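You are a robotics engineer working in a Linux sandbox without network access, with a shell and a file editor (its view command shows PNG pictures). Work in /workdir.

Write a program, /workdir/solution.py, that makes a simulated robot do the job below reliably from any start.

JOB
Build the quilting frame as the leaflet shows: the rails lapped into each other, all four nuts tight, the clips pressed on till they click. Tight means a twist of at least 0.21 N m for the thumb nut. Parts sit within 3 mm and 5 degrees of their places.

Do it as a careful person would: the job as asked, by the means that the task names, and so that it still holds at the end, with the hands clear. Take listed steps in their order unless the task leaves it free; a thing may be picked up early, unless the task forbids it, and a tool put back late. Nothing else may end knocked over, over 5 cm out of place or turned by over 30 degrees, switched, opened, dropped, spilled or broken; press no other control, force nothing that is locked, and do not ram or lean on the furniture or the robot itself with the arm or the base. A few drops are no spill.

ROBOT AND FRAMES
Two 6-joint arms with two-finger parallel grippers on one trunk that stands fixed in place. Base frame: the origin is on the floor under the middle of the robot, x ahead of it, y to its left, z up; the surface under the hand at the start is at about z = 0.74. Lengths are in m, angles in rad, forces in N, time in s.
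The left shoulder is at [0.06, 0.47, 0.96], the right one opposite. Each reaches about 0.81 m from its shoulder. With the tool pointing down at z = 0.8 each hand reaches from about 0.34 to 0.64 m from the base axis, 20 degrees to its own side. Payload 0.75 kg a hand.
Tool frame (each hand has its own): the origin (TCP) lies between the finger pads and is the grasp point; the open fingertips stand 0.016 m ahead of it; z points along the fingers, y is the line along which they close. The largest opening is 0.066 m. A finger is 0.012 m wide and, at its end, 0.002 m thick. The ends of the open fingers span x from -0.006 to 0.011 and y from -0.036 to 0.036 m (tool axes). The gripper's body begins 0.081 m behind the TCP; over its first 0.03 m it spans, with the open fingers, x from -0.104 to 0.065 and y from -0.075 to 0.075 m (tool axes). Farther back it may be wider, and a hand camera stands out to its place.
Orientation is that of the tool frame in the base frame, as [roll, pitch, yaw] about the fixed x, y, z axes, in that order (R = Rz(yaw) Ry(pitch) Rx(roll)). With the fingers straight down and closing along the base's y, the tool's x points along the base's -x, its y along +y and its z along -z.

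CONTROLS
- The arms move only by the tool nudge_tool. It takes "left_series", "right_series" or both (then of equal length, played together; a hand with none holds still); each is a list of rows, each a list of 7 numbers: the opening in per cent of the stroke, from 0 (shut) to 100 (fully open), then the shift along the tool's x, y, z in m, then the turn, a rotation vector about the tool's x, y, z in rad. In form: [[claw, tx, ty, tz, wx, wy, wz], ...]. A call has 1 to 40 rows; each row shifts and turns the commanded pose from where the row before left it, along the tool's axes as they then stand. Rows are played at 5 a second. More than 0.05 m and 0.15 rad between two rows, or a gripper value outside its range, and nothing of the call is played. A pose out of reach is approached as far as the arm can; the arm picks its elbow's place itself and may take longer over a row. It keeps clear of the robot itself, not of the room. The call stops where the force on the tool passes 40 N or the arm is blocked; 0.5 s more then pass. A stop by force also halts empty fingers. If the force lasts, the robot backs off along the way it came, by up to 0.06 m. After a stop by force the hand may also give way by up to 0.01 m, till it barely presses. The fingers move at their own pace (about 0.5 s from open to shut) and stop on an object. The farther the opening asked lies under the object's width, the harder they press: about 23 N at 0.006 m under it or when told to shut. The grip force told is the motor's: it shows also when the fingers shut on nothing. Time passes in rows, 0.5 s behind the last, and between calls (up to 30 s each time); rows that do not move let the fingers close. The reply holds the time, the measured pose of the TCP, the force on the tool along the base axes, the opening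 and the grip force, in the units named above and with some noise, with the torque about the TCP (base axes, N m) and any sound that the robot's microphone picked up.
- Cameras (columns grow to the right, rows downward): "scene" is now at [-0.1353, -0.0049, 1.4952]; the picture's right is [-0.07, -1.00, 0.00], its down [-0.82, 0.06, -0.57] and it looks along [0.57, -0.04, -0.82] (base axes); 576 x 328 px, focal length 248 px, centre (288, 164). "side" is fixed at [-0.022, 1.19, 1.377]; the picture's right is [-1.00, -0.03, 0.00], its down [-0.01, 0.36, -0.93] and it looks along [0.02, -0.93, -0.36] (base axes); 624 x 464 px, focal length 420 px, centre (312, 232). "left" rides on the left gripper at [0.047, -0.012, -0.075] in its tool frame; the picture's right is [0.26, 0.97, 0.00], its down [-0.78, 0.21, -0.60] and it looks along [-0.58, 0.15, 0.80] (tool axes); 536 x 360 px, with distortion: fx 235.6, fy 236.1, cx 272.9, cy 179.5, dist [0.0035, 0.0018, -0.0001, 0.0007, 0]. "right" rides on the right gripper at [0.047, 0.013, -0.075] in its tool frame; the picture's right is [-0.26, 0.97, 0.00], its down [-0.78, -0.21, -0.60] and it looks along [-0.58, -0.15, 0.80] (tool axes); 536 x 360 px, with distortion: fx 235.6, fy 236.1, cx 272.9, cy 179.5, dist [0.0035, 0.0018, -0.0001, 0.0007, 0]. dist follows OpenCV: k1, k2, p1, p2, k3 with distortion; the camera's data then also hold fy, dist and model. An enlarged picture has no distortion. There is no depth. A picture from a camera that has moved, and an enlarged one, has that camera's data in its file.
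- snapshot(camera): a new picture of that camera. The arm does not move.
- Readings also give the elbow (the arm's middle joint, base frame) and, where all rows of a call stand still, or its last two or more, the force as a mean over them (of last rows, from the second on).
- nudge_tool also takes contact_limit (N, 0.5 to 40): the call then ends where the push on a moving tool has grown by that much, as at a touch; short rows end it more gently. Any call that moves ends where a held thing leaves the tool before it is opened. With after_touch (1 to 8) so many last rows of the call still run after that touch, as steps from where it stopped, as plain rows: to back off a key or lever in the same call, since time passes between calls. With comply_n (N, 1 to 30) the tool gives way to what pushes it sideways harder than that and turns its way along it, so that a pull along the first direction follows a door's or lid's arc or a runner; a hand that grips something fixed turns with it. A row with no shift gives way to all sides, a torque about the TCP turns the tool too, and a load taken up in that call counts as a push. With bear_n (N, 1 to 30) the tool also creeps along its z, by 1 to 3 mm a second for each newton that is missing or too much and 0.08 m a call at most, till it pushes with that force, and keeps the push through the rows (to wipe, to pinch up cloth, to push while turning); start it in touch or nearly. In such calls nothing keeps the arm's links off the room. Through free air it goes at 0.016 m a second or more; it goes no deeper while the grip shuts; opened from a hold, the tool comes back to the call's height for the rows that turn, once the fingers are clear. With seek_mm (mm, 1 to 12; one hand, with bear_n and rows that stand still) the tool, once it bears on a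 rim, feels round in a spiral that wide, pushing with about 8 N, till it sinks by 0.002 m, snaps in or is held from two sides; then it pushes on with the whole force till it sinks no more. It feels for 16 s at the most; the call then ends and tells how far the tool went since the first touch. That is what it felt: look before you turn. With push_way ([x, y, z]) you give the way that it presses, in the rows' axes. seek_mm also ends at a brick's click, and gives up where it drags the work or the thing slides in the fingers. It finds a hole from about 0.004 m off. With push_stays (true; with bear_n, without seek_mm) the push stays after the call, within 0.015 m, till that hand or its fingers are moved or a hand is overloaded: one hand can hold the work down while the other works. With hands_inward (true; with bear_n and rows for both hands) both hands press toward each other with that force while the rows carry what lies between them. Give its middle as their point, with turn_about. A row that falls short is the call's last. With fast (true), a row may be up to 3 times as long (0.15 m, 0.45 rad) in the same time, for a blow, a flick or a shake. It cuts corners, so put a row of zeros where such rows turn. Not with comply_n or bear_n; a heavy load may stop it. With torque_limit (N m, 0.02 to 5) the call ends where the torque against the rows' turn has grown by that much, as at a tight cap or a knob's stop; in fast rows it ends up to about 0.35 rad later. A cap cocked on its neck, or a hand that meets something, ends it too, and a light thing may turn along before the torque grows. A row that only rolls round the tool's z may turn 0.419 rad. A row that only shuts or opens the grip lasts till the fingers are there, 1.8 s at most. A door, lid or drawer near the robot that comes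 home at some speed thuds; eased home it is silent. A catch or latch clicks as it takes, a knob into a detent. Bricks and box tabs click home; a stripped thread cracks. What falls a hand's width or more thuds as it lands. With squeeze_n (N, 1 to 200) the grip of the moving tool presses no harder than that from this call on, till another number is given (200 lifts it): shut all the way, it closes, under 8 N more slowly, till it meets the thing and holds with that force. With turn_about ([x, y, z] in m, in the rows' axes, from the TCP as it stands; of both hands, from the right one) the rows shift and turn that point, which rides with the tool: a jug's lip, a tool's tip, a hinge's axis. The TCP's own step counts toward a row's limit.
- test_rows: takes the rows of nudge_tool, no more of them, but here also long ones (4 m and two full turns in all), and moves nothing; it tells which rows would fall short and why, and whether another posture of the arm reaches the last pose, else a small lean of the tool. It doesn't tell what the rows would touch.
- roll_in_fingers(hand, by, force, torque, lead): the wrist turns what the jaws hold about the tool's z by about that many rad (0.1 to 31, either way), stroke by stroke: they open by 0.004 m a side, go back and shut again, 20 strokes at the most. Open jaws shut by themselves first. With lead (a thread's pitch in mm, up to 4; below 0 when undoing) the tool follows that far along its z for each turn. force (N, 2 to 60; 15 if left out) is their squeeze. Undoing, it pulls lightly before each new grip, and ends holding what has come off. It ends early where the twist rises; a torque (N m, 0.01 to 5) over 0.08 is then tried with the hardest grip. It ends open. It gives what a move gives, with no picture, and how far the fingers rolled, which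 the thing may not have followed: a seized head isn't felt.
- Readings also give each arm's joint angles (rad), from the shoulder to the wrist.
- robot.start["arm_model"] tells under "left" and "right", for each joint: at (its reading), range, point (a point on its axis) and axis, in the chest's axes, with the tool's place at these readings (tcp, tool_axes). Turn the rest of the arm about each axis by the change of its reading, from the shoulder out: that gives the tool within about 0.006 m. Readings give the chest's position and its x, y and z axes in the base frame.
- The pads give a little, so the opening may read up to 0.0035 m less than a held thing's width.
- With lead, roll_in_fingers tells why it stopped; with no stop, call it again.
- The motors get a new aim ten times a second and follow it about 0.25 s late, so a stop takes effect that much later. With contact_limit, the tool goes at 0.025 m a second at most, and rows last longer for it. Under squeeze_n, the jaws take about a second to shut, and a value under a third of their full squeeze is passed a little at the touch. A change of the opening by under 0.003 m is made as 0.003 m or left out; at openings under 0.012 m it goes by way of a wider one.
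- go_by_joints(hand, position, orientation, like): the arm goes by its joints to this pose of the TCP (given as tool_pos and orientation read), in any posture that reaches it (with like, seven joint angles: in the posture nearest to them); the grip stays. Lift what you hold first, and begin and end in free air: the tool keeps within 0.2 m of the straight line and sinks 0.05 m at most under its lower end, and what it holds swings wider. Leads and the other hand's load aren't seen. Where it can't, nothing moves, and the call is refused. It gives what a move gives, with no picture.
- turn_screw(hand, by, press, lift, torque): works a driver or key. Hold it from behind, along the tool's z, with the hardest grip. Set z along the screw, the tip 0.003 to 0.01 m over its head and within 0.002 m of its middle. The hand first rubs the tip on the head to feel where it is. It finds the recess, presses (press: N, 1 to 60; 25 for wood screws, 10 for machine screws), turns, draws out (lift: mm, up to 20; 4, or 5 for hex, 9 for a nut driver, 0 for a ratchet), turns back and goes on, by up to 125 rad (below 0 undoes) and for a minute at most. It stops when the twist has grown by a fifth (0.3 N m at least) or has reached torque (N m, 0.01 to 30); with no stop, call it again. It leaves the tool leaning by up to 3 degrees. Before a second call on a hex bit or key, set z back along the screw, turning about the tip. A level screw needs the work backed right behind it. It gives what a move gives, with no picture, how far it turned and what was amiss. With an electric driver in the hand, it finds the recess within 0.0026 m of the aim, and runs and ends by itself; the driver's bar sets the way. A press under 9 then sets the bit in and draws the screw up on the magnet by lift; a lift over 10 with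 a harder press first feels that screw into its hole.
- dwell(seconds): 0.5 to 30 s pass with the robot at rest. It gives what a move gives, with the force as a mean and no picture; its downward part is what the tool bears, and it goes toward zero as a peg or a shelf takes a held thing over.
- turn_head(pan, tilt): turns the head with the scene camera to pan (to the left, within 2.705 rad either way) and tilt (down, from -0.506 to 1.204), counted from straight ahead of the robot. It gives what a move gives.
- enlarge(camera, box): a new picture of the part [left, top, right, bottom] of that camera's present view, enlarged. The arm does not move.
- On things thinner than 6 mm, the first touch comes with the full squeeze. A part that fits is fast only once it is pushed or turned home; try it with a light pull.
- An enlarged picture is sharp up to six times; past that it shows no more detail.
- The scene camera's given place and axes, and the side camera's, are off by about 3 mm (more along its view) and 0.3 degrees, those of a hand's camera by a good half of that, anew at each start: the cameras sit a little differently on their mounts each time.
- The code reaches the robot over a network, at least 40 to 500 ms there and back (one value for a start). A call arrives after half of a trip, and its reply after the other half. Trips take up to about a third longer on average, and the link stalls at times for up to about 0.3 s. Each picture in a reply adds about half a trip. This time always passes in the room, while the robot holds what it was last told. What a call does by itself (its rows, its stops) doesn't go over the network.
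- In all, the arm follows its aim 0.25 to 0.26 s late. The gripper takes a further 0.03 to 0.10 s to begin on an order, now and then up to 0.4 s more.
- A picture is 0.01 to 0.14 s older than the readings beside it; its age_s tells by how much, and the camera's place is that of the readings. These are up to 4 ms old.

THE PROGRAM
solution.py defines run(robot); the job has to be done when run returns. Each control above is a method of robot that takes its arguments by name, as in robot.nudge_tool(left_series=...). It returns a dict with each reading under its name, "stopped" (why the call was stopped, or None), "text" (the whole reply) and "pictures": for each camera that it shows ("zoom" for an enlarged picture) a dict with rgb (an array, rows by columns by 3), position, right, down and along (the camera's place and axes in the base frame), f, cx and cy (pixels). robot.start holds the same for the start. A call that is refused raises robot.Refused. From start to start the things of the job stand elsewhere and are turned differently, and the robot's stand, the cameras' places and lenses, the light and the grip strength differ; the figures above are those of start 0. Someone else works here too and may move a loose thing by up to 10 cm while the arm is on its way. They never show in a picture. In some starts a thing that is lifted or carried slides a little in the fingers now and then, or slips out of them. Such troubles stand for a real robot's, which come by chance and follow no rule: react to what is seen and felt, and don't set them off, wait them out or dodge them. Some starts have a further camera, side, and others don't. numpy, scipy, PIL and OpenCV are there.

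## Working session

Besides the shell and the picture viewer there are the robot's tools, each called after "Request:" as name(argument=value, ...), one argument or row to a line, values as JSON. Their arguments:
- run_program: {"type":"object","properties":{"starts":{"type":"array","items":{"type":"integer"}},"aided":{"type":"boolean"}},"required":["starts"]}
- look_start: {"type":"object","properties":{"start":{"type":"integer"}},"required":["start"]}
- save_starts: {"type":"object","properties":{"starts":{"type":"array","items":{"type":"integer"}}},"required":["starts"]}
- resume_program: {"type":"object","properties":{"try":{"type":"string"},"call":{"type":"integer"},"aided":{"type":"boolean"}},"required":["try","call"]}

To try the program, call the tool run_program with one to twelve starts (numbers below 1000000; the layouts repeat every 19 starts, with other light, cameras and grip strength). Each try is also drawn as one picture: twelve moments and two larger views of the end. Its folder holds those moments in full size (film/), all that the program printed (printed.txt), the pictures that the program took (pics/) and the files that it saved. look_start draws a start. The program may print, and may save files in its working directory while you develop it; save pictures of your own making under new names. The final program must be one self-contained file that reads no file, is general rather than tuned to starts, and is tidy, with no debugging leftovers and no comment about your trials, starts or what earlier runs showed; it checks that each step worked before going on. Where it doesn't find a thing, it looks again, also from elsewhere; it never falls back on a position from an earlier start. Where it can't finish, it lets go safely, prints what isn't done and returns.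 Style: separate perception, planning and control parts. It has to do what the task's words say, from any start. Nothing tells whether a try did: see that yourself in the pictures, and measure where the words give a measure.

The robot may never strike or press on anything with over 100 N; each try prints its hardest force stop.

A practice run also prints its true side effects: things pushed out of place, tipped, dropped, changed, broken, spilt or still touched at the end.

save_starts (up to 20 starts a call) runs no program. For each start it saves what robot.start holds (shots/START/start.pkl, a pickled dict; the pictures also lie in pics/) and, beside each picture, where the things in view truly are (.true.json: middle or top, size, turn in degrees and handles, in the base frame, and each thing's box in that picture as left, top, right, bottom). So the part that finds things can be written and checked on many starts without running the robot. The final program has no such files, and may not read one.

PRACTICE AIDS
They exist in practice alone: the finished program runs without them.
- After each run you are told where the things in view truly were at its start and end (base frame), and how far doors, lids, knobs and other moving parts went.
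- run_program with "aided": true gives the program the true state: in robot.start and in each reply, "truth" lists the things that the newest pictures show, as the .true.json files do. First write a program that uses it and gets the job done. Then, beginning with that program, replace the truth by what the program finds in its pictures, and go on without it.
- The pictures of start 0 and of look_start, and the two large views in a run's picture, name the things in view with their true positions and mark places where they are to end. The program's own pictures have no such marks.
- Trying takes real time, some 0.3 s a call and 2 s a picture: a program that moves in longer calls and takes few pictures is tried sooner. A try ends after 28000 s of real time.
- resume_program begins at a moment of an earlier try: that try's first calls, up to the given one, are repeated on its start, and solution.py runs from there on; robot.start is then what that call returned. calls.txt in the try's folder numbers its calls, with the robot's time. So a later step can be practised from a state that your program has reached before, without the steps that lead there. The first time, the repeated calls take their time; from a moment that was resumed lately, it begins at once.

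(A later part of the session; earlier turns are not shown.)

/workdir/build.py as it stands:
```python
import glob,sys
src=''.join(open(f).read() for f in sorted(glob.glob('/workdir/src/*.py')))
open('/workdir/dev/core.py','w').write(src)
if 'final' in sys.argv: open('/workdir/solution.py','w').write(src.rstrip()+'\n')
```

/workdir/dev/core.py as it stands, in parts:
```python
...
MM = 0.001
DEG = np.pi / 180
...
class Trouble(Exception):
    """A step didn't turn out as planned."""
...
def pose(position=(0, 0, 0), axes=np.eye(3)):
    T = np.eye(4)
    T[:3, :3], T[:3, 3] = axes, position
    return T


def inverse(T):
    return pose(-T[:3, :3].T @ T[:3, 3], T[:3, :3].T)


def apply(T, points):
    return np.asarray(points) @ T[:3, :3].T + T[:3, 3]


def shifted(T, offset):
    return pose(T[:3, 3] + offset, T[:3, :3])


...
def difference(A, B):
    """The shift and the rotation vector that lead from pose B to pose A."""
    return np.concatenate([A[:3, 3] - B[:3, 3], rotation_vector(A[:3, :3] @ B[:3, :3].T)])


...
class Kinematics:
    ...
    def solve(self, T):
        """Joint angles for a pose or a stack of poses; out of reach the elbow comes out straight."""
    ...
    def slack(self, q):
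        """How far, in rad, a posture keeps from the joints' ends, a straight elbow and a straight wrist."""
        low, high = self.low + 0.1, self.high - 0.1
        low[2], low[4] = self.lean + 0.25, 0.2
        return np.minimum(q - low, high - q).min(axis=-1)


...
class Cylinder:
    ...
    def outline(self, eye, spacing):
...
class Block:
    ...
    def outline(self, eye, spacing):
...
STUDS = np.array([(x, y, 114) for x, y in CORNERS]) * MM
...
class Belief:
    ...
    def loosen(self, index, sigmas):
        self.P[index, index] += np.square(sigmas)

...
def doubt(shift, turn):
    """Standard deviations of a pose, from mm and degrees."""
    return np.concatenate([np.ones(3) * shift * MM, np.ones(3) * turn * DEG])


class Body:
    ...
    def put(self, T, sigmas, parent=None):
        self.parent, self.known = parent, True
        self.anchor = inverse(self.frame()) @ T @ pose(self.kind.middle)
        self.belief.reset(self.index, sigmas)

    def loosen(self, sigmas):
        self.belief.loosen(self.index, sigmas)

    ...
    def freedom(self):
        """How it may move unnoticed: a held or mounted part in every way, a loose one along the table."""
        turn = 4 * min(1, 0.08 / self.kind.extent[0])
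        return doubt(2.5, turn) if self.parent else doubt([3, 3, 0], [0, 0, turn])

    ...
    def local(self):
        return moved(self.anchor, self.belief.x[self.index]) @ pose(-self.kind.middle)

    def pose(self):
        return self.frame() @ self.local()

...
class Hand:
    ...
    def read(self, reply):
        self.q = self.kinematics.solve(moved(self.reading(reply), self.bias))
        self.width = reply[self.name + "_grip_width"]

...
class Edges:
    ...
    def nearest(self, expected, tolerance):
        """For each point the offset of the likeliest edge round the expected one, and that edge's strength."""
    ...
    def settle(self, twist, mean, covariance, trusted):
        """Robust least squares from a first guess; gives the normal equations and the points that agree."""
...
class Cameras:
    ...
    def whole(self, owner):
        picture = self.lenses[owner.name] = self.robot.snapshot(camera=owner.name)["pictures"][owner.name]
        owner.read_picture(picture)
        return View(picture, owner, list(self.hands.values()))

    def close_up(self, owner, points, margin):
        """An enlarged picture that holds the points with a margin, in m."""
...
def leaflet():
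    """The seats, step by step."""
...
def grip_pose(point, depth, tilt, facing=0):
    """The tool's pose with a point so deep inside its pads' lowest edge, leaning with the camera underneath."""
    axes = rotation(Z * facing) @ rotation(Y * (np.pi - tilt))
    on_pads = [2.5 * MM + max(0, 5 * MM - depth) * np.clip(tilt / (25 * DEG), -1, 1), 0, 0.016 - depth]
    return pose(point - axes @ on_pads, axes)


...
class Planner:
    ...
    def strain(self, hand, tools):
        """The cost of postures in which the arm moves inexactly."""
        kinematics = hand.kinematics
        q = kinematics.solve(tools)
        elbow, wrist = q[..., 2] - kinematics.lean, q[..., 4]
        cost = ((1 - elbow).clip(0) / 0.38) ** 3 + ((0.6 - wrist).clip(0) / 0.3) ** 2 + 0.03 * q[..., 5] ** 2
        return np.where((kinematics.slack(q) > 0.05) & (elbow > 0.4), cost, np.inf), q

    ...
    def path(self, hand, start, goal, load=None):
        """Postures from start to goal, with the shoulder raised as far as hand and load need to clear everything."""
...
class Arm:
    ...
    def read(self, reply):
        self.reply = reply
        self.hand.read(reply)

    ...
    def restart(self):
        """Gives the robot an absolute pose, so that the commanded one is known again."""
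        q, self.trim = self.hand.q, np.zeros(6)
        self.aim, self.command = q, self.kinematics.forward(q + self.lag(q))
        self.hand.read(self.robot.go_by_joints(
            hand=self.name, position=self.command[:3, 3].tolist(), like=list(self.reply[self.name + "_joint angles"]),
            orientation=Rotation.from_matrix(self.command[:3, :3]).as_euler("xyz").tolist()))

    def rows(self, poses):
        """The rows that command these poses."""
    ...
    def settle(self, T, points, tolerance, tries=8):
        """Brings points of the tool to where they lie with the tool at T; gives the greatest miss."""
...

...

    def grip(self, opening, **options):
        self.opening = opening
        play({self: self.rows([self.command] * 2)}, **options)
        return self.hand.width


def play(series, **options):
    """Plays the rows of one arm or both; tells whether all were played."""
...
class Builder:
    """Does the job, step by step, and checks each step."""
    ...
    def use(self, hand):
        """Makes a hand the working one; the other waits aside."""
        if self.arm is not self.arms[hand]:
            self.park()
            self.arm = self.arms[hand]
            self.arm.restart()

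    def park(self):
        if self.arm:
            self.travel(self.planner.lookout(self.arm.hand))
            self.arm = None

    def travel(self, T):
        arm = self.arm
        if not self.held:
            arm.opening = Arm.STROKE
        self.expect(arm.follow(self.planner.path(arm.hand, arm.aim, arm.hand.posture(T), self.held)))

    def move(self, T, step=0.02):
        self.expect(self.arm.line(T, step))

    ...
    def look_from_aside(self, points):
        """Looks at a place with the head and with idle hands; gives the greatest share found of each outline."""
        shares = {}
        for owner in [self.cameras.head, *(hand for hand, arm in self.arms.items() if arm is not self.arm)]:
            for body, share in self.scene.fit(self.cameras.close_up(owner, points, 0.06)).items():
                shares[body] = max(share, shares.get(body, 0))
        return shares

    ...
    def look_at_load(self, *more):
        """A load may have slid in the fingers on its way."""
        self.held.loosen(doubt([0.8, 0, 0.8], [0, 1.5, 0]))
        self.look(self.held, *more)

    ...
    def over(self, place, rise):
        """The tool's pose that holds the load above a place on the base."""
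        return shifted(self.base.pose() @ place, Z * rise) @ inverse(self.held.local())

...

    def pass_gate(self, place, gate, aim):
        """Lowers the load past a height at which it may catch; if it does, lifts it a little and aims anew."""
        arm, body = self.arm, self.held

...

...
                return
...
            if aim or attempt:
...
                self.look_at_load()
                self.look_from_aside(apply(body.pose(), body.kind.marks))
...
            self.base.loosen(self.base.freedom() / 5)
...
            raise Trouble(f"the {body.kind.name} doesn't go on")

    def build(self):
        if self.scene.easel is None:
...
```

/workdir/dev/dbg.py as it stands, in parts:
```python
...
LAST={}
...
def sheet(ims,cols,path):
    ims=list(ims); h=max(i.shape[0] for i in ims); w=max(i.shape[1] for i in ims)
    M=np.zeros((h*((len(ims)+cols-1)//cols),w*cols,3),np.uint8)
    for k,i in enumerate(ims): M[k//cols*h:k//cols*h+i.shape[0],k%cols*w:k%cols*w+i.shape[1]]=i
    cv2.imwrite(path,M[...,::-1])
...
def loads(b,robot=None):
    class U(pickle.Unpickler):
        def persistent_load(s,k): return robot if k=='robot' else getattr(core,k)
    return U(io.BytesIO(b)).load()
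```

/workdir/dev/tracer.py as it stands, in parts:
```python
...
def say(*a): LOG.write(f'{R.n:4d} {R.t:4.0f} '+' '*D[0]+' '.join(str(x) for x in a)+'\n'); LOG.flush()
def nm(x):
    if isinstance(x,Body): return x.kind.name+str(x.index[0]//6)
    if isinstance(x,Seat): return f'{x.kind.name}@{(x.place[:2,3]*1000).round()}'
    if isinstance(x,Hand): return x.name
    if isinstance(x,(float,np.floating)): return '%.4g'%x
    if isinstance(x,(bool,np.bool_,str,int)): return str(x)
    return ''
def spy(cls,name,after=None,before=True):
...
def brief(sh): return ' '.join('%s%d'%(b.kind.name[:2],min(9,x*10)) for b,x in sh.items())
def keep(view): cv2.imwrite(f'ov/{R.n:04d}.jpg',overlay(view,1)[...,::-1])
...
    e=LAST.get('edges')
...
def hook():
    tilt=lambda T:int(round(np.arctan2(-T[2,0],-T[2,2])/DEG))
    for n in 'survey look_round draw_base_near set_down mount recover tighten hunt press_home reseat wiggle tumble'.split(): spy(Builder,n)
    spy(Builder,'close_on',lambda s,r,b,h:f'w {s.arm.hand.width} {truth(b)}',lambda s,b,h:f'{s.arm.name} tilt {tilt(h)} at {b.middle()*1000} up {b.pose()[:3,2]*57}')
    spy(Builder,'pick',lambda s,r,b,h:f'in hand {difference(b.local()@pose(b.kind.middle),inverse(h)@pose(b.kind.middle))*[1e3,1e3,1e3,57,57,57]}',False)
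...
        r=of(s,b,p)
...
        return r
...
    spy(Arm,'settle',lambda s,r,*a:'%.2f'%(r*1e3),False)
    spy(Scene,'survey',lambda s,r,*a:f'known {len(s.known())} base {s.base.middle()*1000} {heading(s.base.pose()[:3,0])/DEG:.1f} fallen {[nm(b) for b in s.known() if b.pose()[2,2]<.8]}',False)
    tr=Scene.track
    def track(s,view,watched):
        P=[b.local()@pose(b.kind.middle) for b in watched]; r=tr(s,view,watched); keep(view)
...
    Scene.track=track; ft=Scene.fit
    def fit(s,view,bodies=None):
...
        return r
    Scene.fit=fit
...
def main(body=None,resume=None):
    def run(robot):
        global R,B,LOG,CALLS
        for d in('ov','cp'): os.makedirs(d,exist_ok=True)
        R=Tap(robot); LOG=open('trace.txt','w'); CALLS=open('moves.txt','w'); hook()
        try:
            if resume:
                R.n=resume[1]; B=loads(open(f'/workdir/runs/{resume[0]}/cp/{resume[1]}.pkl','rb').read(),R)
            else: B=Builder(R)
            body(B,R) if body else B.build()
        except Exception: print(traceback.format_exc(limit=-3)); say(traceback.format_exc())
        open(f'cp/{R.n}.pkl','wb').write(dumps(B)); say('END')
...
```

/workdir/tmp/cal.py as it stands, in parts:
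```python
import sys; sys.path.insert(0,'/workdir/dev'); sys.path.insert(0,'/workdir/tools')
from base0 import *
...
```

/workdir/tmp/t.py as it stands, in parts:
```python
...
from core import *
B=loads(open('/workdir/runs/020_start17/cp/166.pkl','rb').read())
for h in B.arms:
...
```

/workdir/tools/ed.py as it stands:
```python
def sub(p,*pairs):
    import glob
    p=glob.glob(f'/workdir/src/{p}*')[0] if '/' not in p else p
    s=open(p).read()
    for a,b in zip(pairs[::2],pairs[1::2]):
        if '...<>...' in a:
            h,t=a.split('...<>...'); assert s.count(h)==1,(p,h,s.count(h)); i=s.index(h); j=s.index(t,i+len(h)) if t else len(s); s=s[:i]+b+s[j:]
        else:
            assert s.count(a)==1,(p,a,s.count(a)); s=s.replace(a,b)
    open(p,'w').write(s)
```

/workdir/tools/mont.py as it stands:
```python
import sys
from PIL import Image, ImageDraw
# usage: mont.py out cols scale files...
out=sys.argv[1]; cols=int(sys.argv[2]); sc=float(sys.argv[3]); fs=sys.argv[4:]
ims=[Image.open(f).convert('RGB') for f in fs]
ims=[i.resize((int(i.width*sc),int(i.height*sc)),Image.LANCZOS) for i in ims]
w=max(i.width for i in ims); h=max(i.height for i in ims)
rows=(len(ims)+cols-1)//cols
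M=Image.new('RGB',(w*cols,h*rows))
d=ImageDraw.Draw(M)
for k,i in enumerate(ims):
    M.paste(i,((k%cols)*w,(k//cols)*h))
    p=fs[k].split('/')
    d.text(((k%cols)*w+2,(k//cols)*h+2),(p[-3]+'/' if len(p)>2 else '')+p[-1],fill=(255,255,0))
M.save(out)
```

View /workdir/tmp/a.png

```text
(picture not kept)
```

```bash
cd /workdir
cat > tmp/e.py <<'E'
import sys; sys.path.insert(0,'/workdir/tools')
from ed import sub
sub('70_','''    def pass_gate(self, place, gate, aim):...<>...    def build(self):''','''    def pass_gate(self, place, gate, aim):
        """Lowers the load past a height at which it may catch; if it does, lifts it a little and aims anew."""
        arm, body = self.arm, self.held

        def caught():
            return self.offsets(body, place)[:, 2].max() > gate - 0.0015

        for attempt in range(8):
            if not caught():
                return
            short = -arm.hand.pose()[:3, 2] * [MM, MM, 0]   # a leaning hand slides forward when it meets something
            if aim or attempt:
                self.move(shifted(self.over(place, gate + 0.005), short), 0.008)
                self.look_at_load()
                self.look_from_aside(apply(body.pose(), body.kind.marks))
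                arm.settle(shifted(self.over(place, gate + 0.002), short), apply(body.local(), body.kind.marks), 0.0005)
            self.move(shifted(self.over(place, gate - 0.004), short), 0.002)
            if attempt and body.kind.round and caught():
                arm.press(6, seek_mm=6)
            self.base.loosen(self.base.freedom() / 5)
        if caught():
            raise Trouble(f"the {body.kind.name} doesn't go on")

''')
sub('60_','''    def grip(self, opening, **options):''','''    def press(self, force, rows=2, **options):
        """Bears straight down with a force."""
        if play({self: self.rows([self.command] * rows)}, bear_n=force, push_way=(-self.hand.pose()[2, :3]).tolist(), **options):
            self.restart()

    def grip(self, opening, **options):''')
sub('/workdir/dev/tracer.py','''        say('look',brief(r),*[f'| {nm(b)} {difference(b.local()@pose(b.kind.middle),p)*[1e3,1e3,1e3,57,57,57]}' for b,p in zip(watched,P)]); return r''',
'''        say('look',brief(r),*[f'| {nm(b)} {difference(b.local()@pose(b.kind.middle),p)*[1e3,1e3,1e3,57,57,57]} {swell(b)}' for b,p in zip(watched,P)]); return r''',
'''def hook():''','''def swell(b):
    e=LAST.get('edges')
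    if e is None or b not in e.outline.owners: return ''
    k=e.outline.owners.index(b); m=(e.outline.owner==k)&e.agree&~e.outline.bore
    return 's%.2f'%np.mean((e.nearest(0*e.noise,2*e.noise)[0]/np.linalg.norm(e.rows[:,7*k:7*k+3],axis=1).clip(1e-9))[m]*1e3) if m.any() else ''
def hook():''',
'''    spy(Builder,'offsets',lambda s,r,b,p:f"{(r*1000).ravel()} F{s.arm.reply[s.arm.name+'_force'] if s.arm else ''}",False)
''','''    of=Builder.offsets; seen=[0]
    def offsets(s,b,p):
        r=of(s,b,p)
        if seen[0]!=R.n: seen[0]=R.n; say('offsets',(r*1000).ravel(),'F',s.arm.reply[s.arm.name+'_force'] if s.arm else '')
        return r
    Builder.offsets=offsets
''','''        if sys._getframe(1).f_code.co_name not in('track','confirm','survey'): keep(view); say('fit',view.owner.name,brief(r))
''','''        if sys._getframe(1).f_code.co_name not in('track','confirm','survey'): keep(view); say('fit',view.owner.name,brief(r),difference(B.held.local(),P)*[1e3,1e3,1e3,57,57,57] if B.held in r else '')
''','''        r=ft(s,view,bodies)
''','''        P=B.held and B.held.local(); r=ft(s,view,bodies)
''')
E
python3 tmp/e.py && python3 build.py && cat > solution.py <<'E'
import sys; sys.path.insert(0,'/workdir/dev')
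from tracer import *
def body(B,R):
    for s in B.steps[0]:
        if s.body: s.body.put(B.base.pose()@s.place,doubt(0.5,0.5),B.base)
    B.use(B.cameras.hands['left']); B.park()
    B.steps=B.steps[:4]; B.build()
run=main(body,("020_start17",166))
E
```

```text
(no output)
```

Request:
resume_program(
  try="020_start17",
  call=166,
  aided=true,
)

```text
start 17: the program ran to its end; ended at 346 s after 21 calls; force stops 0; side effects: frame leg4 is still touched; picture: runs/023_start17/film.png
truly, at the start (base frame, m): frame base middle [0.466, -0.075, 0.797], turned -169.0 degrees; long rail middle [0.435, 0.162, 0.757], turned 6.0 degrees; short rail middle [0.424, 0.27, 0.757], turned 6.0 degrees; long rail middle [0.429, 0.216, 0.757], turned 6.0 degrees; short rail middle [0.364, 0.319, 0.757], turned -166.0 degrees; turned leg middle [0.563, -0.269, 0.778], turned -90.0 degrees; washer middle [0.413, -0.269, 0.757], turned -90.0 degrees; turned leg middle [0.543, -0.312, 0.778], turned -69.0 degrees; washer middle [0.413, -0.323, 0.757], turned -90.0 degrees; turned leg middle [0.54, -0.369, 0.778], turned -61.0 degrees; washer middle [0.413, -0.377, 0.757], turned -90.0 degrees; turned leg middle [0.563, -0.431, 0.778], turned -90.0 degrees; washer middle [0.413, -0.431, 0.757], turned -90.0 degrees; thumb nut middle [0.488, -0.269, 0.756], turned -90.0 degrees; quilt clip middle [0.338, -0.269, 0.756], turned 0.0 degrees; thumb nut middle [0.488, -0.323, 0.756], turned -90.0 degrees
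truly, at the end (base frame, m): frame base middle [0.371, -0.064, 0.797], turned -175.0 degrees; long rail middle [0.435, 0.162, 0.757], turned 6.0 degrees; short rail middle [0.424, 0.27, 0.757], turned 6.0 degrees; long rail middle [0.429, 0.216, 0.757], turned 6.0 degrees; short rail middle [0.364, 0.319, 0.757], turned -166.0 degrees; turned leg middle [0.475, 0.021, 0.79], turned -123.0 degrees; washer middle [0.413, -0.269, 0.757], turned -90.0 degrees; turned leg middle [0.488, -0.129, 0.79], turned -43.0 degrees; washer middle [0.413, -0.323, 0.757], turned -90.0 degrees; turned leg middle [0.255, 0.001, 0.79], turned -4.0 degrees; turned leg middle [0.282, -0.135, 0.909], turned -44.0 degrees; thumb nut middle [0.488, -0.269, 0.756], turned -90.0 degrees; quilt clip middle [0.338, -0.269, 0.756], turned 0.0 degrees; thumb nut middle [0.488, -0.323, 0.756], turned -90.0 degrees; quilt clip middle [0.338, -0.323, 0.756], turned 0.0 degrees; thumb nut middle [0.488, -0.377, 0.756], turned -90.0 degrees
Traceback (most recent call last):
  File "/workdir/dev/core.py", line 1716, in fill
    self.mount(seat)
    ~~~~~~~~~~^^^^^^
  File "/workdir/dev/tracer.py", line 34, in g
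    try: r=f(s,*a,**k)
           ~^^^^^^^^^^
  File "/workdir/dev/core.py", line 1661, in mount
    for gate in seat.gates:
                ^^^^^^^^^^
AttributeError: 'Seat' object has no attribute 'gates'
```

```bash
cd /workdir && d=$(ls -d runs/* | tail -1); echo $d; grep -v " look \| fit \|settle" $d/trace.txt | cut -c1-150
```

```text
runs/023_start17
 170  322 == fill leg@[-110.  -75.]
 171  323  close_on leg5  right tilt 0 at [ 560.8 -427.8  778.1] up [-0.2  0.6 57. ]
 182  338  close_on: w 0.0224 true-belief [ 2.1 -3.1 -0.1] z0.748 tilt0
 184  339 pick: in hand [-0.1  0.2 -0.8 -0.9 -0.1 -0. ]
 184  339 mount leg@[-110.  -75.] 
 187  346 Traceback (most recent call last):
  File "/workdir/dev/tracer.py", line 93, in run
    body(B,R) if body else B.build()
    ~~~~^^^^^
  File "solution.py", line 7, in body
    B.steps=B.steps[:4]; B.build()
                         ~~~~~~~^^
  File "/workdir/dev/core.py", line 1711, in build
    self.fill(seat)
    ~~~~~~~~~^^^^^^
  File "/workdir/dev/tracer.py", line 79, in cp
    open(f'cp/{R.n}.pkl','wb').write(dumps(s)); say('==',n,*map(nm,a)); r=f(s,*a)
                                                                          ~^^^^^^
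  File "/workdir/dev/core.py", line 1716, in fill
    self.mount(seat)
    ~~~~~~~~~~^^^^^^
  File "/workdir/dev/tracer.py", line 34, in g
    try: r=f(s,*a,**k)
           ~^^^^^^^^^^
  File "/workdir/dev/core.py", line 1661, in mount
    for gate in seat.gates:
                ^^^^^^^^^^
AttributeError: 'Seat' object has no attribute 'gates'

 187  346 END
```

```bash
cd /workdir && cat > tmp/e.py <<'E'
import sys; sys.path.insert(0,'/workdir/tools')
from ed import sub
sub('/workdir/dev/tracer.py','''            else: B=Builder(R)''','''                new=leaflet()
                for a,b in zip(sum(new,[]),sum(B.steps,[])): a.body,a.done=b.body,b.done
                B.steps=new
            else: B=Builder(R)''')
E
python3 tmp/e.py; cat > tools/tr.sh <<'E'
#!/bin/bash
# short trace of the newest run (or $1)
d=$(ls -d /workdir/runs/${1}* | tail -1); echo $d; grep -v " look \| fit \|settle" $d/trace.txt | cut -c1-${W:-150}
E
chmod +x tools/tr.sh
```

```text
(no output)
```

Request:
resume_program(
  try="020_start17",
  call=166,
  aided=true,
)

```text
start 17: the program ran to its end; ended at 856 s after 420 calls; force stops 0; side effects: none; picture: runs/024_start17/film.png
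truly, at the start (base frame, m): frame base middle [0.466, -0.075, 0.797], turned -169.0 degrees; long rail middle [0.435, 0.162, 0.757], turned 6.0 degrees; short rail middle [0.424, 0.27, 0.757], turned 6.0 degrees; long rail middle [0.429, 0.216, 0.757], turned 6.0 degrees; short rail middle [0.364, 0.319, 0.757], turned -166.0 degrees; turned leg middle [0.563, -0.269, 0.778], turned -90.0 degrees; washer middle [0.413, -0.269, 0.757], turned -90.0 degrees; turned leg middle [0.543, -0.312, 0.778], turned -69.0 degrees; washer middle [0.413, -0.323, 0.757], turned -90.0 degrees; turned leg middle [0.54, -0.369, 0.778], turned -61.0 degrees; washer middle [0.413, -0.377, 0.757], turned -90.0 degrees; turned leg middle [0.563, -0.431, 0.778], turned -90.0 degrees; washer middle [0.413, -0.431, 0.757], turned -90.0 degrees; thumb nut middle [0.488, -0.269, 0.756], turned -90.0 degrees; quilt clip middle [0.338, -0.269, 0.756], turned 0.0 degrees; thumb nut middle [0.488, -0.323, 0.756], turned -90.0 degrees
truly, at the end (base frame, m): frame base middle [0.371, -0.062, 0.797], turned -175.0 degrees; long rail middle [0.363, 0.013, 0.829], turned 6.0 degrees; short rail middle [0.48, -0.052, 0.829], turned -84.0 degrees; long rail middle [0.378, -0.137, 0.829], turned -174.0 degrees; short rail middle [0.261, -0.073, 0.829], turned -84.0 degrees; turned leg middle [0.474, 0.023, 0.79], turned -122.0 degrees; washer middle [0.474, 0.023, 0.838], turned -103.0 degrees; turned leg middle [0.488, -0.127, 0.79], turned -43.0 degrees; washer middle [0.487, -0.127, 0.838], turned -103.0 degrees; turned leg middle [0.254, 0.001, 0.79], turned -3.0 degrees; washer middle [0.269, -0.148, 0.838], turned -56.0 degrees; turned leg middle [0.269, -0.148, 0.79], turned -57.0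 degrees; thumb nut middle [0.489, -0.269, 0.756], turned -90.0 degrees; quilt clip middle [0.339, -0.268, 0.756], turned 0.0 degrees; thumb nut middle [0.488, -0.323, 0.756], turned -90.0 degrees; quilt clip middle [0.338, -0.322, 0.756], turned 0.0 degrees
```

```bash
/workdir/tools/tr.sh
```

```text
/workdir/runs/024_start17
 170  322 == fill leg@[-110.  -75.]
 171  323  close_on leg5  right tilt 0 at [ 560.8 -427.8  778.1] up [-0.2  0.6 57. ]
 183  339  close_on: w 0.0224 true-belief [ 1.1 -2.2 -0.1] z0.748 tilt1
 185  340 pick: in hand [-1.2 -0.1  0.2  0.3 -0.1  0. ]
 185  340 mount leg@[-110.  -75.] 
 188  347  offsets [ 14.   12.6 116.8] F [0.5, 0.7, 0.6]
 196  354  offsets [-0.8  1.1 91.4] F [0.9, 1.4, 1.0]
 197  356  offsets [-0.3  1.5 76.6] F [-2.0, -3.3, 12.4]
 206  363  offsets [ 1.7  1.9 75.6] F [-0.1, 1.9, 1.3]
 208  375  offsets [ 0.2  0.8 12.3] F [-3.7, -0.2, 4.1]
 209  376  offsets [0.1 0.9 0.6] F [0.5, 0.2, 1.9]
 214  379 == done [-0.2 -0.   0.7] true-belief [ 4.5 -1.8 -1.3] z0.76 tilt0
 214  379 == fill long rail@[  0. -75.]
 216  391  close_on long rail1  left tilt 10 at [422.  219.7 756.7] up [ 0.   0.3 57. ]
 228  409  close_on: w 0.0232 true-belief [ 7.  -3.7  0.3] z0.748 tilt0
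 230  410 pick: in hand [ 1.  -0.2  0.  -0.5  0.1 -0. ]
 230  410 set_down  
 240  436  close_on long rail1  right tilt 0 at [336.3 -40.5 767.8] up [ 0.1  0.3 57. ]
 250  452  close_on: w 0.0232 true-belief [ 4.8 -3.2  0.5] z0.76 tilt0
 252  453 pick: in hand [-2.   0.  -2.1 -0.3  0.1  0.1]
 252  453 mount long rail@[  0. -75.] 
 255  461  offsets [ 1.2 -1.1 51.7  1.1 -0.5 55.2] F [-0.6, -1.0, 0.7]
 263  467  offsets [-0.2 -0.6 33.3 -0.2 -0.5 33.5] F [-1.6, -1.5, 12.9]
 274  476  offsets [ 0.9 -0.  31.6  0.8  1.5 31.4] F [1.1, 0.6, 0.1]
 275  478  offsets [ 0.8 -0.  13.7  0.6  1.5 13.4] F [1.2, 0.7, 0.5]
 276  479  offsets [ 1.3 -0.3  1.4  1.2  1.4  1.5] F [1.0, 1.9, 1.5]
 281  482 == done [-0.5  0.8 -0.5] true-belief [ 4.9 -2.9  0.1] z0.82 tilt0
 281  482 == fill long rail@[ 0. 75.]
 283  492  close_on long rail2  left tilt 10 at [427.8 165.7 756.7] up [ 0.   0.2 57. ]
 294  510  close_on: w 0.0232 true-belief [ 7.2 -3.7  0.3] z0.748 tilt0
 296  511 pick: in hand [-0.2 -0.2 -0.7 -0.8  0.3 -0.1]
 296  511 mount long rail@[ 0. 75.] 
 299  517  offsets [-1.6 -3.2 51.4 -1.7 -2.7 54.8] F [-2.5, 2.8, -0.2]
 312  528  offsets [ 0.7 -2.4 31.4  0.6 -1.7 33.5] F [-0.3, -1.7, 1.2]
 325  539  offsets [-0.1 -0.2 30.8 -0.1 -0.4 30.2] F [-0.8, -0.3, 0.8]
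 326  541  offsets [ 0.4  0.6 12.4  0.4  0.3 11.9] F [-0.6, 0.1, 0.6]
 327  542  offsets [ 0.2  0.6  0.3  0.3  0.1 -0.2] F [-0.5, 0.0, 0.8]
 332  545 == done [ 1.2  0.5 -0.4] true-belief [ 5.6 -3.1 -0. ] z0.82 tilt0
 332  545 == fill short rail@[110.   0.]
 332  545  close_on short rail4  left tilt 41 at [416.  273.2 756.1] up [ 0.   0.1 57. ]
 344  563  close_on: w 0.0228 true-belief [ 8.1 -2.1  0.8] z0.748 tilt0
 346  565 pick: in hand [ 2.5  0.3  0.1  0.  -0.8  0.3]
 346  565 mount short rail@[110.   0.] 
 350  578  offsets [ 0.9  2.3 44.9  1.2  2.4 43.1] F [-2.3, 1.9, -0.2]
 361  588  offsets [-1.  -0.1 24.  -0.6 -0.  24.4] F [-1.5, 1.6, 4.0]
 370  595  offsets [ 0.2 -0.1 20.6  0.1 -0.1 21.4] F [0.7, 0.4, 0.5]
 371  597  offsets [-0.2 -0.4  7.7  0.7 -0.3  8.9] F [-4.5, 2.2, 3.4]
 383  607  offsets [-0.2  0.3  6.9 -0.1  0.4  7.4] F [0.6, -2.2, 3.3]
 384  608  offsets [ 0.4 -0.4  4.5  0.3 -0.4  4.6] F [-5.5, 4.4, 4.7]
 389  611 == done [-0.1  0.1  3. ] true-belief [ 5.  -2.5  1.8] z0.819 tilt7
 389  611 == fill short rail@[-110.    0.]
 389  611  close_on short rail3  left tilt -12 at [356.4 321.9 756. ] up [ 0.5 -0.8 57. ]
 401  628  close_on: w 0.0228 true-belief [ 7.6 -2.9  1. ] z0.748 tilt0
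 403  630 pick: in hand [ 0.  -0.2  0.2  1.2 -0.1  0.2]
 403  630 mount short rail@[-110.    0.] 
 407  641  offsets [ 2.6 -1.3 44.5  3.3 -1.3 44.7] F [0.3, 1.5, 0.3]
 419  650  offsets [ 0.6 -0.2 23.  -0.2 -0.3 22.6] F [0.7, -1.2, 0.5]
 420  653  offsets [ 0.4 -1.2 12.9  0.8 -1.1 12. ] F [-1.8, 5.1, 10.5]
 433  663  offsets [ 0.8 -1.2 12.2  0.6 -1.2 10.5] F [0.5, 0.5, 13.5]
 446  674  offsets [ 0.4 -0.7 12.2 -0.2 -0.8 10.2] F [-1.4, 1.7, 14.8]
 457  683  offsets [-0.2 -0.4  6.7 -0.2 -0.4  7. ] F [1.0, -1.0, 3.4]
 458  684  offsets [ 0.3 -0.7  5.2 -0.1 -0.8  4.9] F [0.1, 0.8, 5.7]
 463  688 == done [-0.3 -0.4  2.5] true-belief [ 5.  -1.   0.9] z0.82 tilt9
 463  688 == fill washer@[110.  75.]
 466  707  close_on washer20  right tilt 35 at [ 409.1 -266.7  757.6] up [-0.1  0.1 57. ]
 476  720  close_on: w 0.0228 true-belief [ 5.  -2.4  0.2] z0.755 tilt0
 478  722 pick: in hand [ 0.3 -0.   1.3 -0.3  4.6  0.1]
 478  722 mount washer@[110.  75.] 
 481  729  offsets [ 0.4  2.  37.3] F [-2.2, -2.2, 0.6]
 492  739  offsets [ 0.3 -1.5 11.5] F [0.2, -0.6, 0.8]
 493  740  offsets [ 1.  -0.6  2.6] F [0.7, -0.5, 2.6]
 498  743 == done [ 2.5  0.1 -1.6] true-belief [ 4.  -3.4 -1.2] z0.836 tilt0
 498  743 == fill washer@[110. -75.]
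 498  743  close_on washer17  right tilt 10 at [ 409.3 -320.7  757.8] up [-0.1  0.  57. ]
 509  758  close_on: w 0.0224 true-belief [ 4.7 -2.4  0.2] z0.755 tilt0
 511  760 pick: in hand [-0.3 -0.1 -0.9 -0.2  0.1  0. ]
 511  760 mount washer@[110. -75.] 
 514  767  offsets [ 7.7 15.1 37.4] F [0.3, 0.4, 1.5]
 519  772  offsets [-0.7 -0.3 10.2] F [1.3, 1.2, 1.7]
 520  773  offsets [-0.9 -0.3  2.6] F [-0.6, -2.5, 2.7]
 525  776 == done [-0.6 -0.6 -1.2] true-belief [ 4.5 -3.  -1.4] z0.836 tilt1
 525  776 == fill washer@[-110.   75.]
 525  776  close_on washer18  right tilt 0 at [ 410.  -428.9  757.6] up [-0.1  0.3 57. ]
 536  791  close_on: w 0.0224 true-belief [ 3.  -2.1  0.4] z0.755 tilt0
 538  793 pick: in hand [-0.3 -0.1 -0.1  0.1 -0.2 -0. ]
 538  793 mount washer@[-110.   75.] 
 541  802  offsets [ 4.6 20.4 37.7] F [0.1, -2.2, 1.6]
 550  809  offsets [ 0.6  0.5 11.9] F [0.9, 1.5, 1.8]
 551  810  offsets [ 0.8 -0.3  2. ] F [1.0, 2.0, 3.3]
 556  813 == done [ 0.4 -0.7  1.2] true-belief [ 4.3 -1.5 -4.3] z0.836 tilt1
 556  813 == fill washer@[-110.  -75.]
 556  813  close_on washer19  right tilt 0 at [ 409.7 -374.8  757.7] up [-0.2  0.2 57. ]
 566  828  close_on: w 0.0212 true-belief [ 3.3 -2.3 -0.7] z0.755 tilt0
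 568  830 pick: in hand [ 0.3 -0.1  0.9 -0.3  0.2  0. ]
 568  830 mount washer@[-110.  -75.] 
 571  836  offsets [12.1 13.7 40.4] F [-1.0, -1.1, -0.1]
 579  843  offsets [ 0.8 -0.4 12.7] F [0.9, 1.2, 1.6]
 580  844  offsets [ 0.7 -0.5  1.2] F [-0.5, 1.6, 1.3]
 585  847 == done [ 0.5 -0.6 -1.6] true-belief [ 4.6 -1.4 -1.3] z0.836 tilt1
 586  856 END
```

```bash
cd /workdir && rm -f tmp/a.png; d=runs/024_start17; python3 tools/mont.py tmp/a.png 3 1.1 $d/ov/{0387,0388,0389,0461,0462,0463,0583,0584,0585}.jpg; grep -A12 "^ 384 " $d/trace.txt | cut -c1-220 | head -5;  grep -A12 "^ 458 " $d/trace.txt | cut -c1-220 | head -5; ls $d/film
```

```text
 384  608  offsets [ 0.4 -0.4  4.5  0.3 -0.4  4.6] F [-5.5, 4.4, 4.7]
 387  611  look ba9 lo9 sh8 cl9 th8 wa9 | base0 [ 0.9  0.5 -0.   0.  -0.   0.2] s-0.18 | short rail4 [-0.6 -0.3 -2.9  1.2 -0.6 -0.8] s-0.34
 388  611  fit scene ba9 lo9 lo8 sh8 le9 le9 th9 wa9 
 389  611  fit right ba8 lo9 lo9 sh9 sh8 le2 le1 
 389  611 == done [-0.1  0.1  3. ] true-belief [ 5.  -2.5  1.8] z0.819 tilt7
 458  684  offsets [ 0.3 -0.7  5.2 -0.1 -0.8  4.9] F [0.1, 0.8, 5.7]
 461  688  look ba9 lo4 sh9 le9 | base0 [ 0.2  0.2  0.   0.   0.  -0. ] s-0.19 | short rail3 [ 0.3 -0.  -0.9  0.5  1.9 -0.2] s-0.18
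 462  688  fit scene ba7 lo9 lo9 sh9 le9 le9 cl9 wa9 
 463  688  fit right ba0 lo9 lo9 
 463  688 == done [-0.3 -0.4  2.5] true-belief [ 5.  -1.   0.9] z0.82 tilt9
00_305s.png
01_340s.png
02_379s.png
03_399s.png
04_444s.png
05_492s.png
06_546s.png
07_608s.png
08_675s.png
09_712s.png
10_791s.png
11_856s.png
```

View /workdir/tmp/a.png

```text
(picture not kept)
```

```bash
cd /workdir
cat > tmp/t.py <<'E'
import sys; sys.path.insert(0,'/workdir/dev')
from dbg import *
from core import *
B=loads(open('/workdir/runs/020_start17/cp/166.pkl','rb').read())
h=B.cameras.hands['left']
for pos,tilt,face in [((.42,.55,1.0),55,-75),((.42,.55,1.0),55,-85),((.45,.53,1.0),52,-80),((.40,.55,1.02),50,-70)]:
    T=grip_pose(np.array(pos),0,tilt*DEG,face*DEG); print(B.planner.strain(h,T), h.kinematics.slack(h.kinematics.solve(T)))
    C=T@h.mount; print(C[:3,3],[tuple((l[:2]/l[2]*236).round().astype(int).tolist()) for l in apply(inverse(C),[(0.25,-.2,.85),(0.25,.2,.85),(.55,.2,.85),(.55,-.2,.85),(.4,0,.76)])])
E
python3 tmp/t.py; head -3 runs/024_start17/calls.txt; tail -2 runs/024_start17/calls.txt
cat > solution.py <<'E'
import sys; sys.path.insert(0,'/workdir/dev')
from tracer import *
def body(B,R):
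    B.cameras.whole(B.cameras.head)
    for t in R.truth:
        if 'rail' in t['name'] or 'wash' in t['name']: say({k:v for k,v in t.items() if k in('name','centre','foot_top_z','tilt','yaw','size')})
    h=B.cameras.hands['right']; B.use(h); ims=[]
    for stud,face,tilt in ((3,0,50),(3,80,55),(2,85,55),(2,20,10)):
        p=apply(B.base.pose(),STUDS[stud])-Z*0.02
        T=grip_pose(p,0,tilt*DEG,face*DEG); T=shifted(T,p-apply(T@h.mount,[0,-0.06,0.15]))
        if B.planner.strain(h,T)[0]<5:
            B.travel(T); B.cameras.whole(h); ims.append(B.cameras.close_up(h,p,0.025).rgb)
    sheet(ims,2,'look.png')
run=main(body,("024_start17",586))
E
```

```text
(array(0.13), array([ 0.66,  0.21,  1.74, -0.86,  1.66,  2.11])) 0.44240059330230963
[0.38 0.64 1.02] [(-137, -90), (-174, -158), (6, -89), (-41, -61), (-73, -125)]
(array(0.14), array([ 0.63,  0.29,  1.62, -0.8 ,  1.78,  2.17])) 0.31843746166656617
[0.4  0.65 1.02] [(-91, -75), (-125, -134), (38, -83), (-4, -52), (-35, -111)]
(array(0.13), array([ 0.55,  0.28,  1.61, -0.83,  1.66,  2.05])) 0.44357740549376645
[0.42 0.62 1.03] [(-126, -74), (-174, -147), (9, -83), (-32, -48), (-67, -112)]
(array(0.12), array([ 0.68,  0.07,  1.81, -0.81,  1.61,  2.02])) 0.4847815717698689
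[0.36 0.64 1.05] [(-155, -83), (-180, -158), (-3, -81), (-57, -51), (-85, -116)]
1 0.8 s go_by_joints
2 9.4 s nudge_tool
3 12.6 s nudge_tool
585 847.7 s enlarge
586 855.9 s nudge_tool
```

Request:
resume_program(
  try="024_start17",
  call=586,
  aided=true,
)

```text
start 17: the program ran to its end; ended at 896 s after 17 calls; force stops 0; side effects: none; picture: runs/025_start17/film.png
truly, at the start (base frame, m): frame base middle [0.466, -0.075, 0.797], turned -169.0 degrees; long rail middle [0.435, 0.162, 0.757], turned 6.0 degrees; short rail middle [0.424, 0.27, 0.757], turned 6.0 degrees; long rail middle [0.429, 0.216, 0.757], turned 6.0 degrees; short rail middle [0.364, 0.319, 0.757], turned -166.0 degrees; turned leg middle [0.563, -0.269, 0.778], turned -90.0 degrees; washer middle [0.413, -0.269, 0.757], turned -90.0 degrees; turned leg middle [0.543, -0.312, 0.778], turned -69.0 degrees; washer middle [0.413, -0.323, 0.757], turned -90.0 degrees; turned leg middle [0.54, -0.369, 0.778], turned -61.0 degrees; washer middle [0.413, -0.377, 0.757], turned -90.0 degrees; turned leg middle [0.563, -0.431, 0.778], turned -90.0 degrees; washer middle [0.413, -0.431, 0.757], turned -90.0 degrees; thumb nut middle [0.488, -0.269, 0.756], turned -90.0 degrees; quilt clip middle [0.338, -0.269, 0.756], turned 0.0 degrees; thumb nut middle [0.488, -0.323, 0.756], turned -90.0 degrees
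truly, at the end (base frame, m): frame base middle [0.371, -0.062, 0.797], turned -175.0 degrees; long rail middle [0.363, 0.013, 0.829], turned 6.0 degrees; short rail middle [0.48, -0.052, 0.829], turned -84.0 degrees; long rail middle [0.378, -0.137, 0.829], turned -174.0 degrees; short rail middle [0.261, -0.073, 0.829], turned -84.0 degrees; turned leg middle [0.474, 0.023, 0.79], turned -122.0 degrees; washer middle [0.474, 0.023, 0.838], turned -103.0 degrees; turned leg middle [0.488, -0.127, 0.79], turned -43.0 degrees; washer middle [0.487, -0.127, 0.838], turned -103.0 degrees; turned leg middle [0.254, 0.001, 0.79], turned -3.0 degrees; washer middle [0.269, -0.148, 0.838], turned -56.0 degrees; turned leg middle [0.269, -0.148, 0.79], turned -57.0 degrees; washer middle [0.254, 0.001, 0.838], turned -14.0 degrees; thumb nut middle [0.489, -0.269, 0.756], turned -90.0 degrees; quilt clip middle [0.339, -0.268, 0.756], turned 0.0 degrees; thumb nut middle [0.488, -0.323, 0.756], turned -90.0 degrees
```

```bash
cd /workdir; W=200 tools/tr.sh; rm -f tmp/a.png; python3 tools/mont.py tmp/a.png 1 1.4 $(ls -d runs/* | tail -1)/look.png
```

```text
/workdir/runs/025_start17
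 587    0 {'name': 'long rail', 'centre': [0.363, 0.013, 0.829], 'size': [0.268, 0.024, 0.018], 'yaw': 6.0, 'tilt': 0, 'foot_top_z': [0.82, 0.838]}
 587    0 {'name': 'short rail', 'centre': [0.48, -0.052, 0.829], 'size': [0.198, 0.024, 0.018], 'yaw': -84.0, 'tilt': 0, 'foot_top_z': [0.82, 0.838]}
 587    0 {'name': 'long rail', 'centre': [0.378, -0.137, 0.829], 'size': [0.268, 0.024, 0.018], 'yaw': -174.0, 'tilt': 0, 'foot_top_z': [0.82, 0.838]}
 587    0 {'name': 'short rail', 'centre': [0.261, -0.073, 0.829], 'size': [0.198, 0.024, 0.018], 'yaw': -84.0, 'tilt': 0, 'foot_top_z': [0.82, 0.838]}
 603  896 END
```

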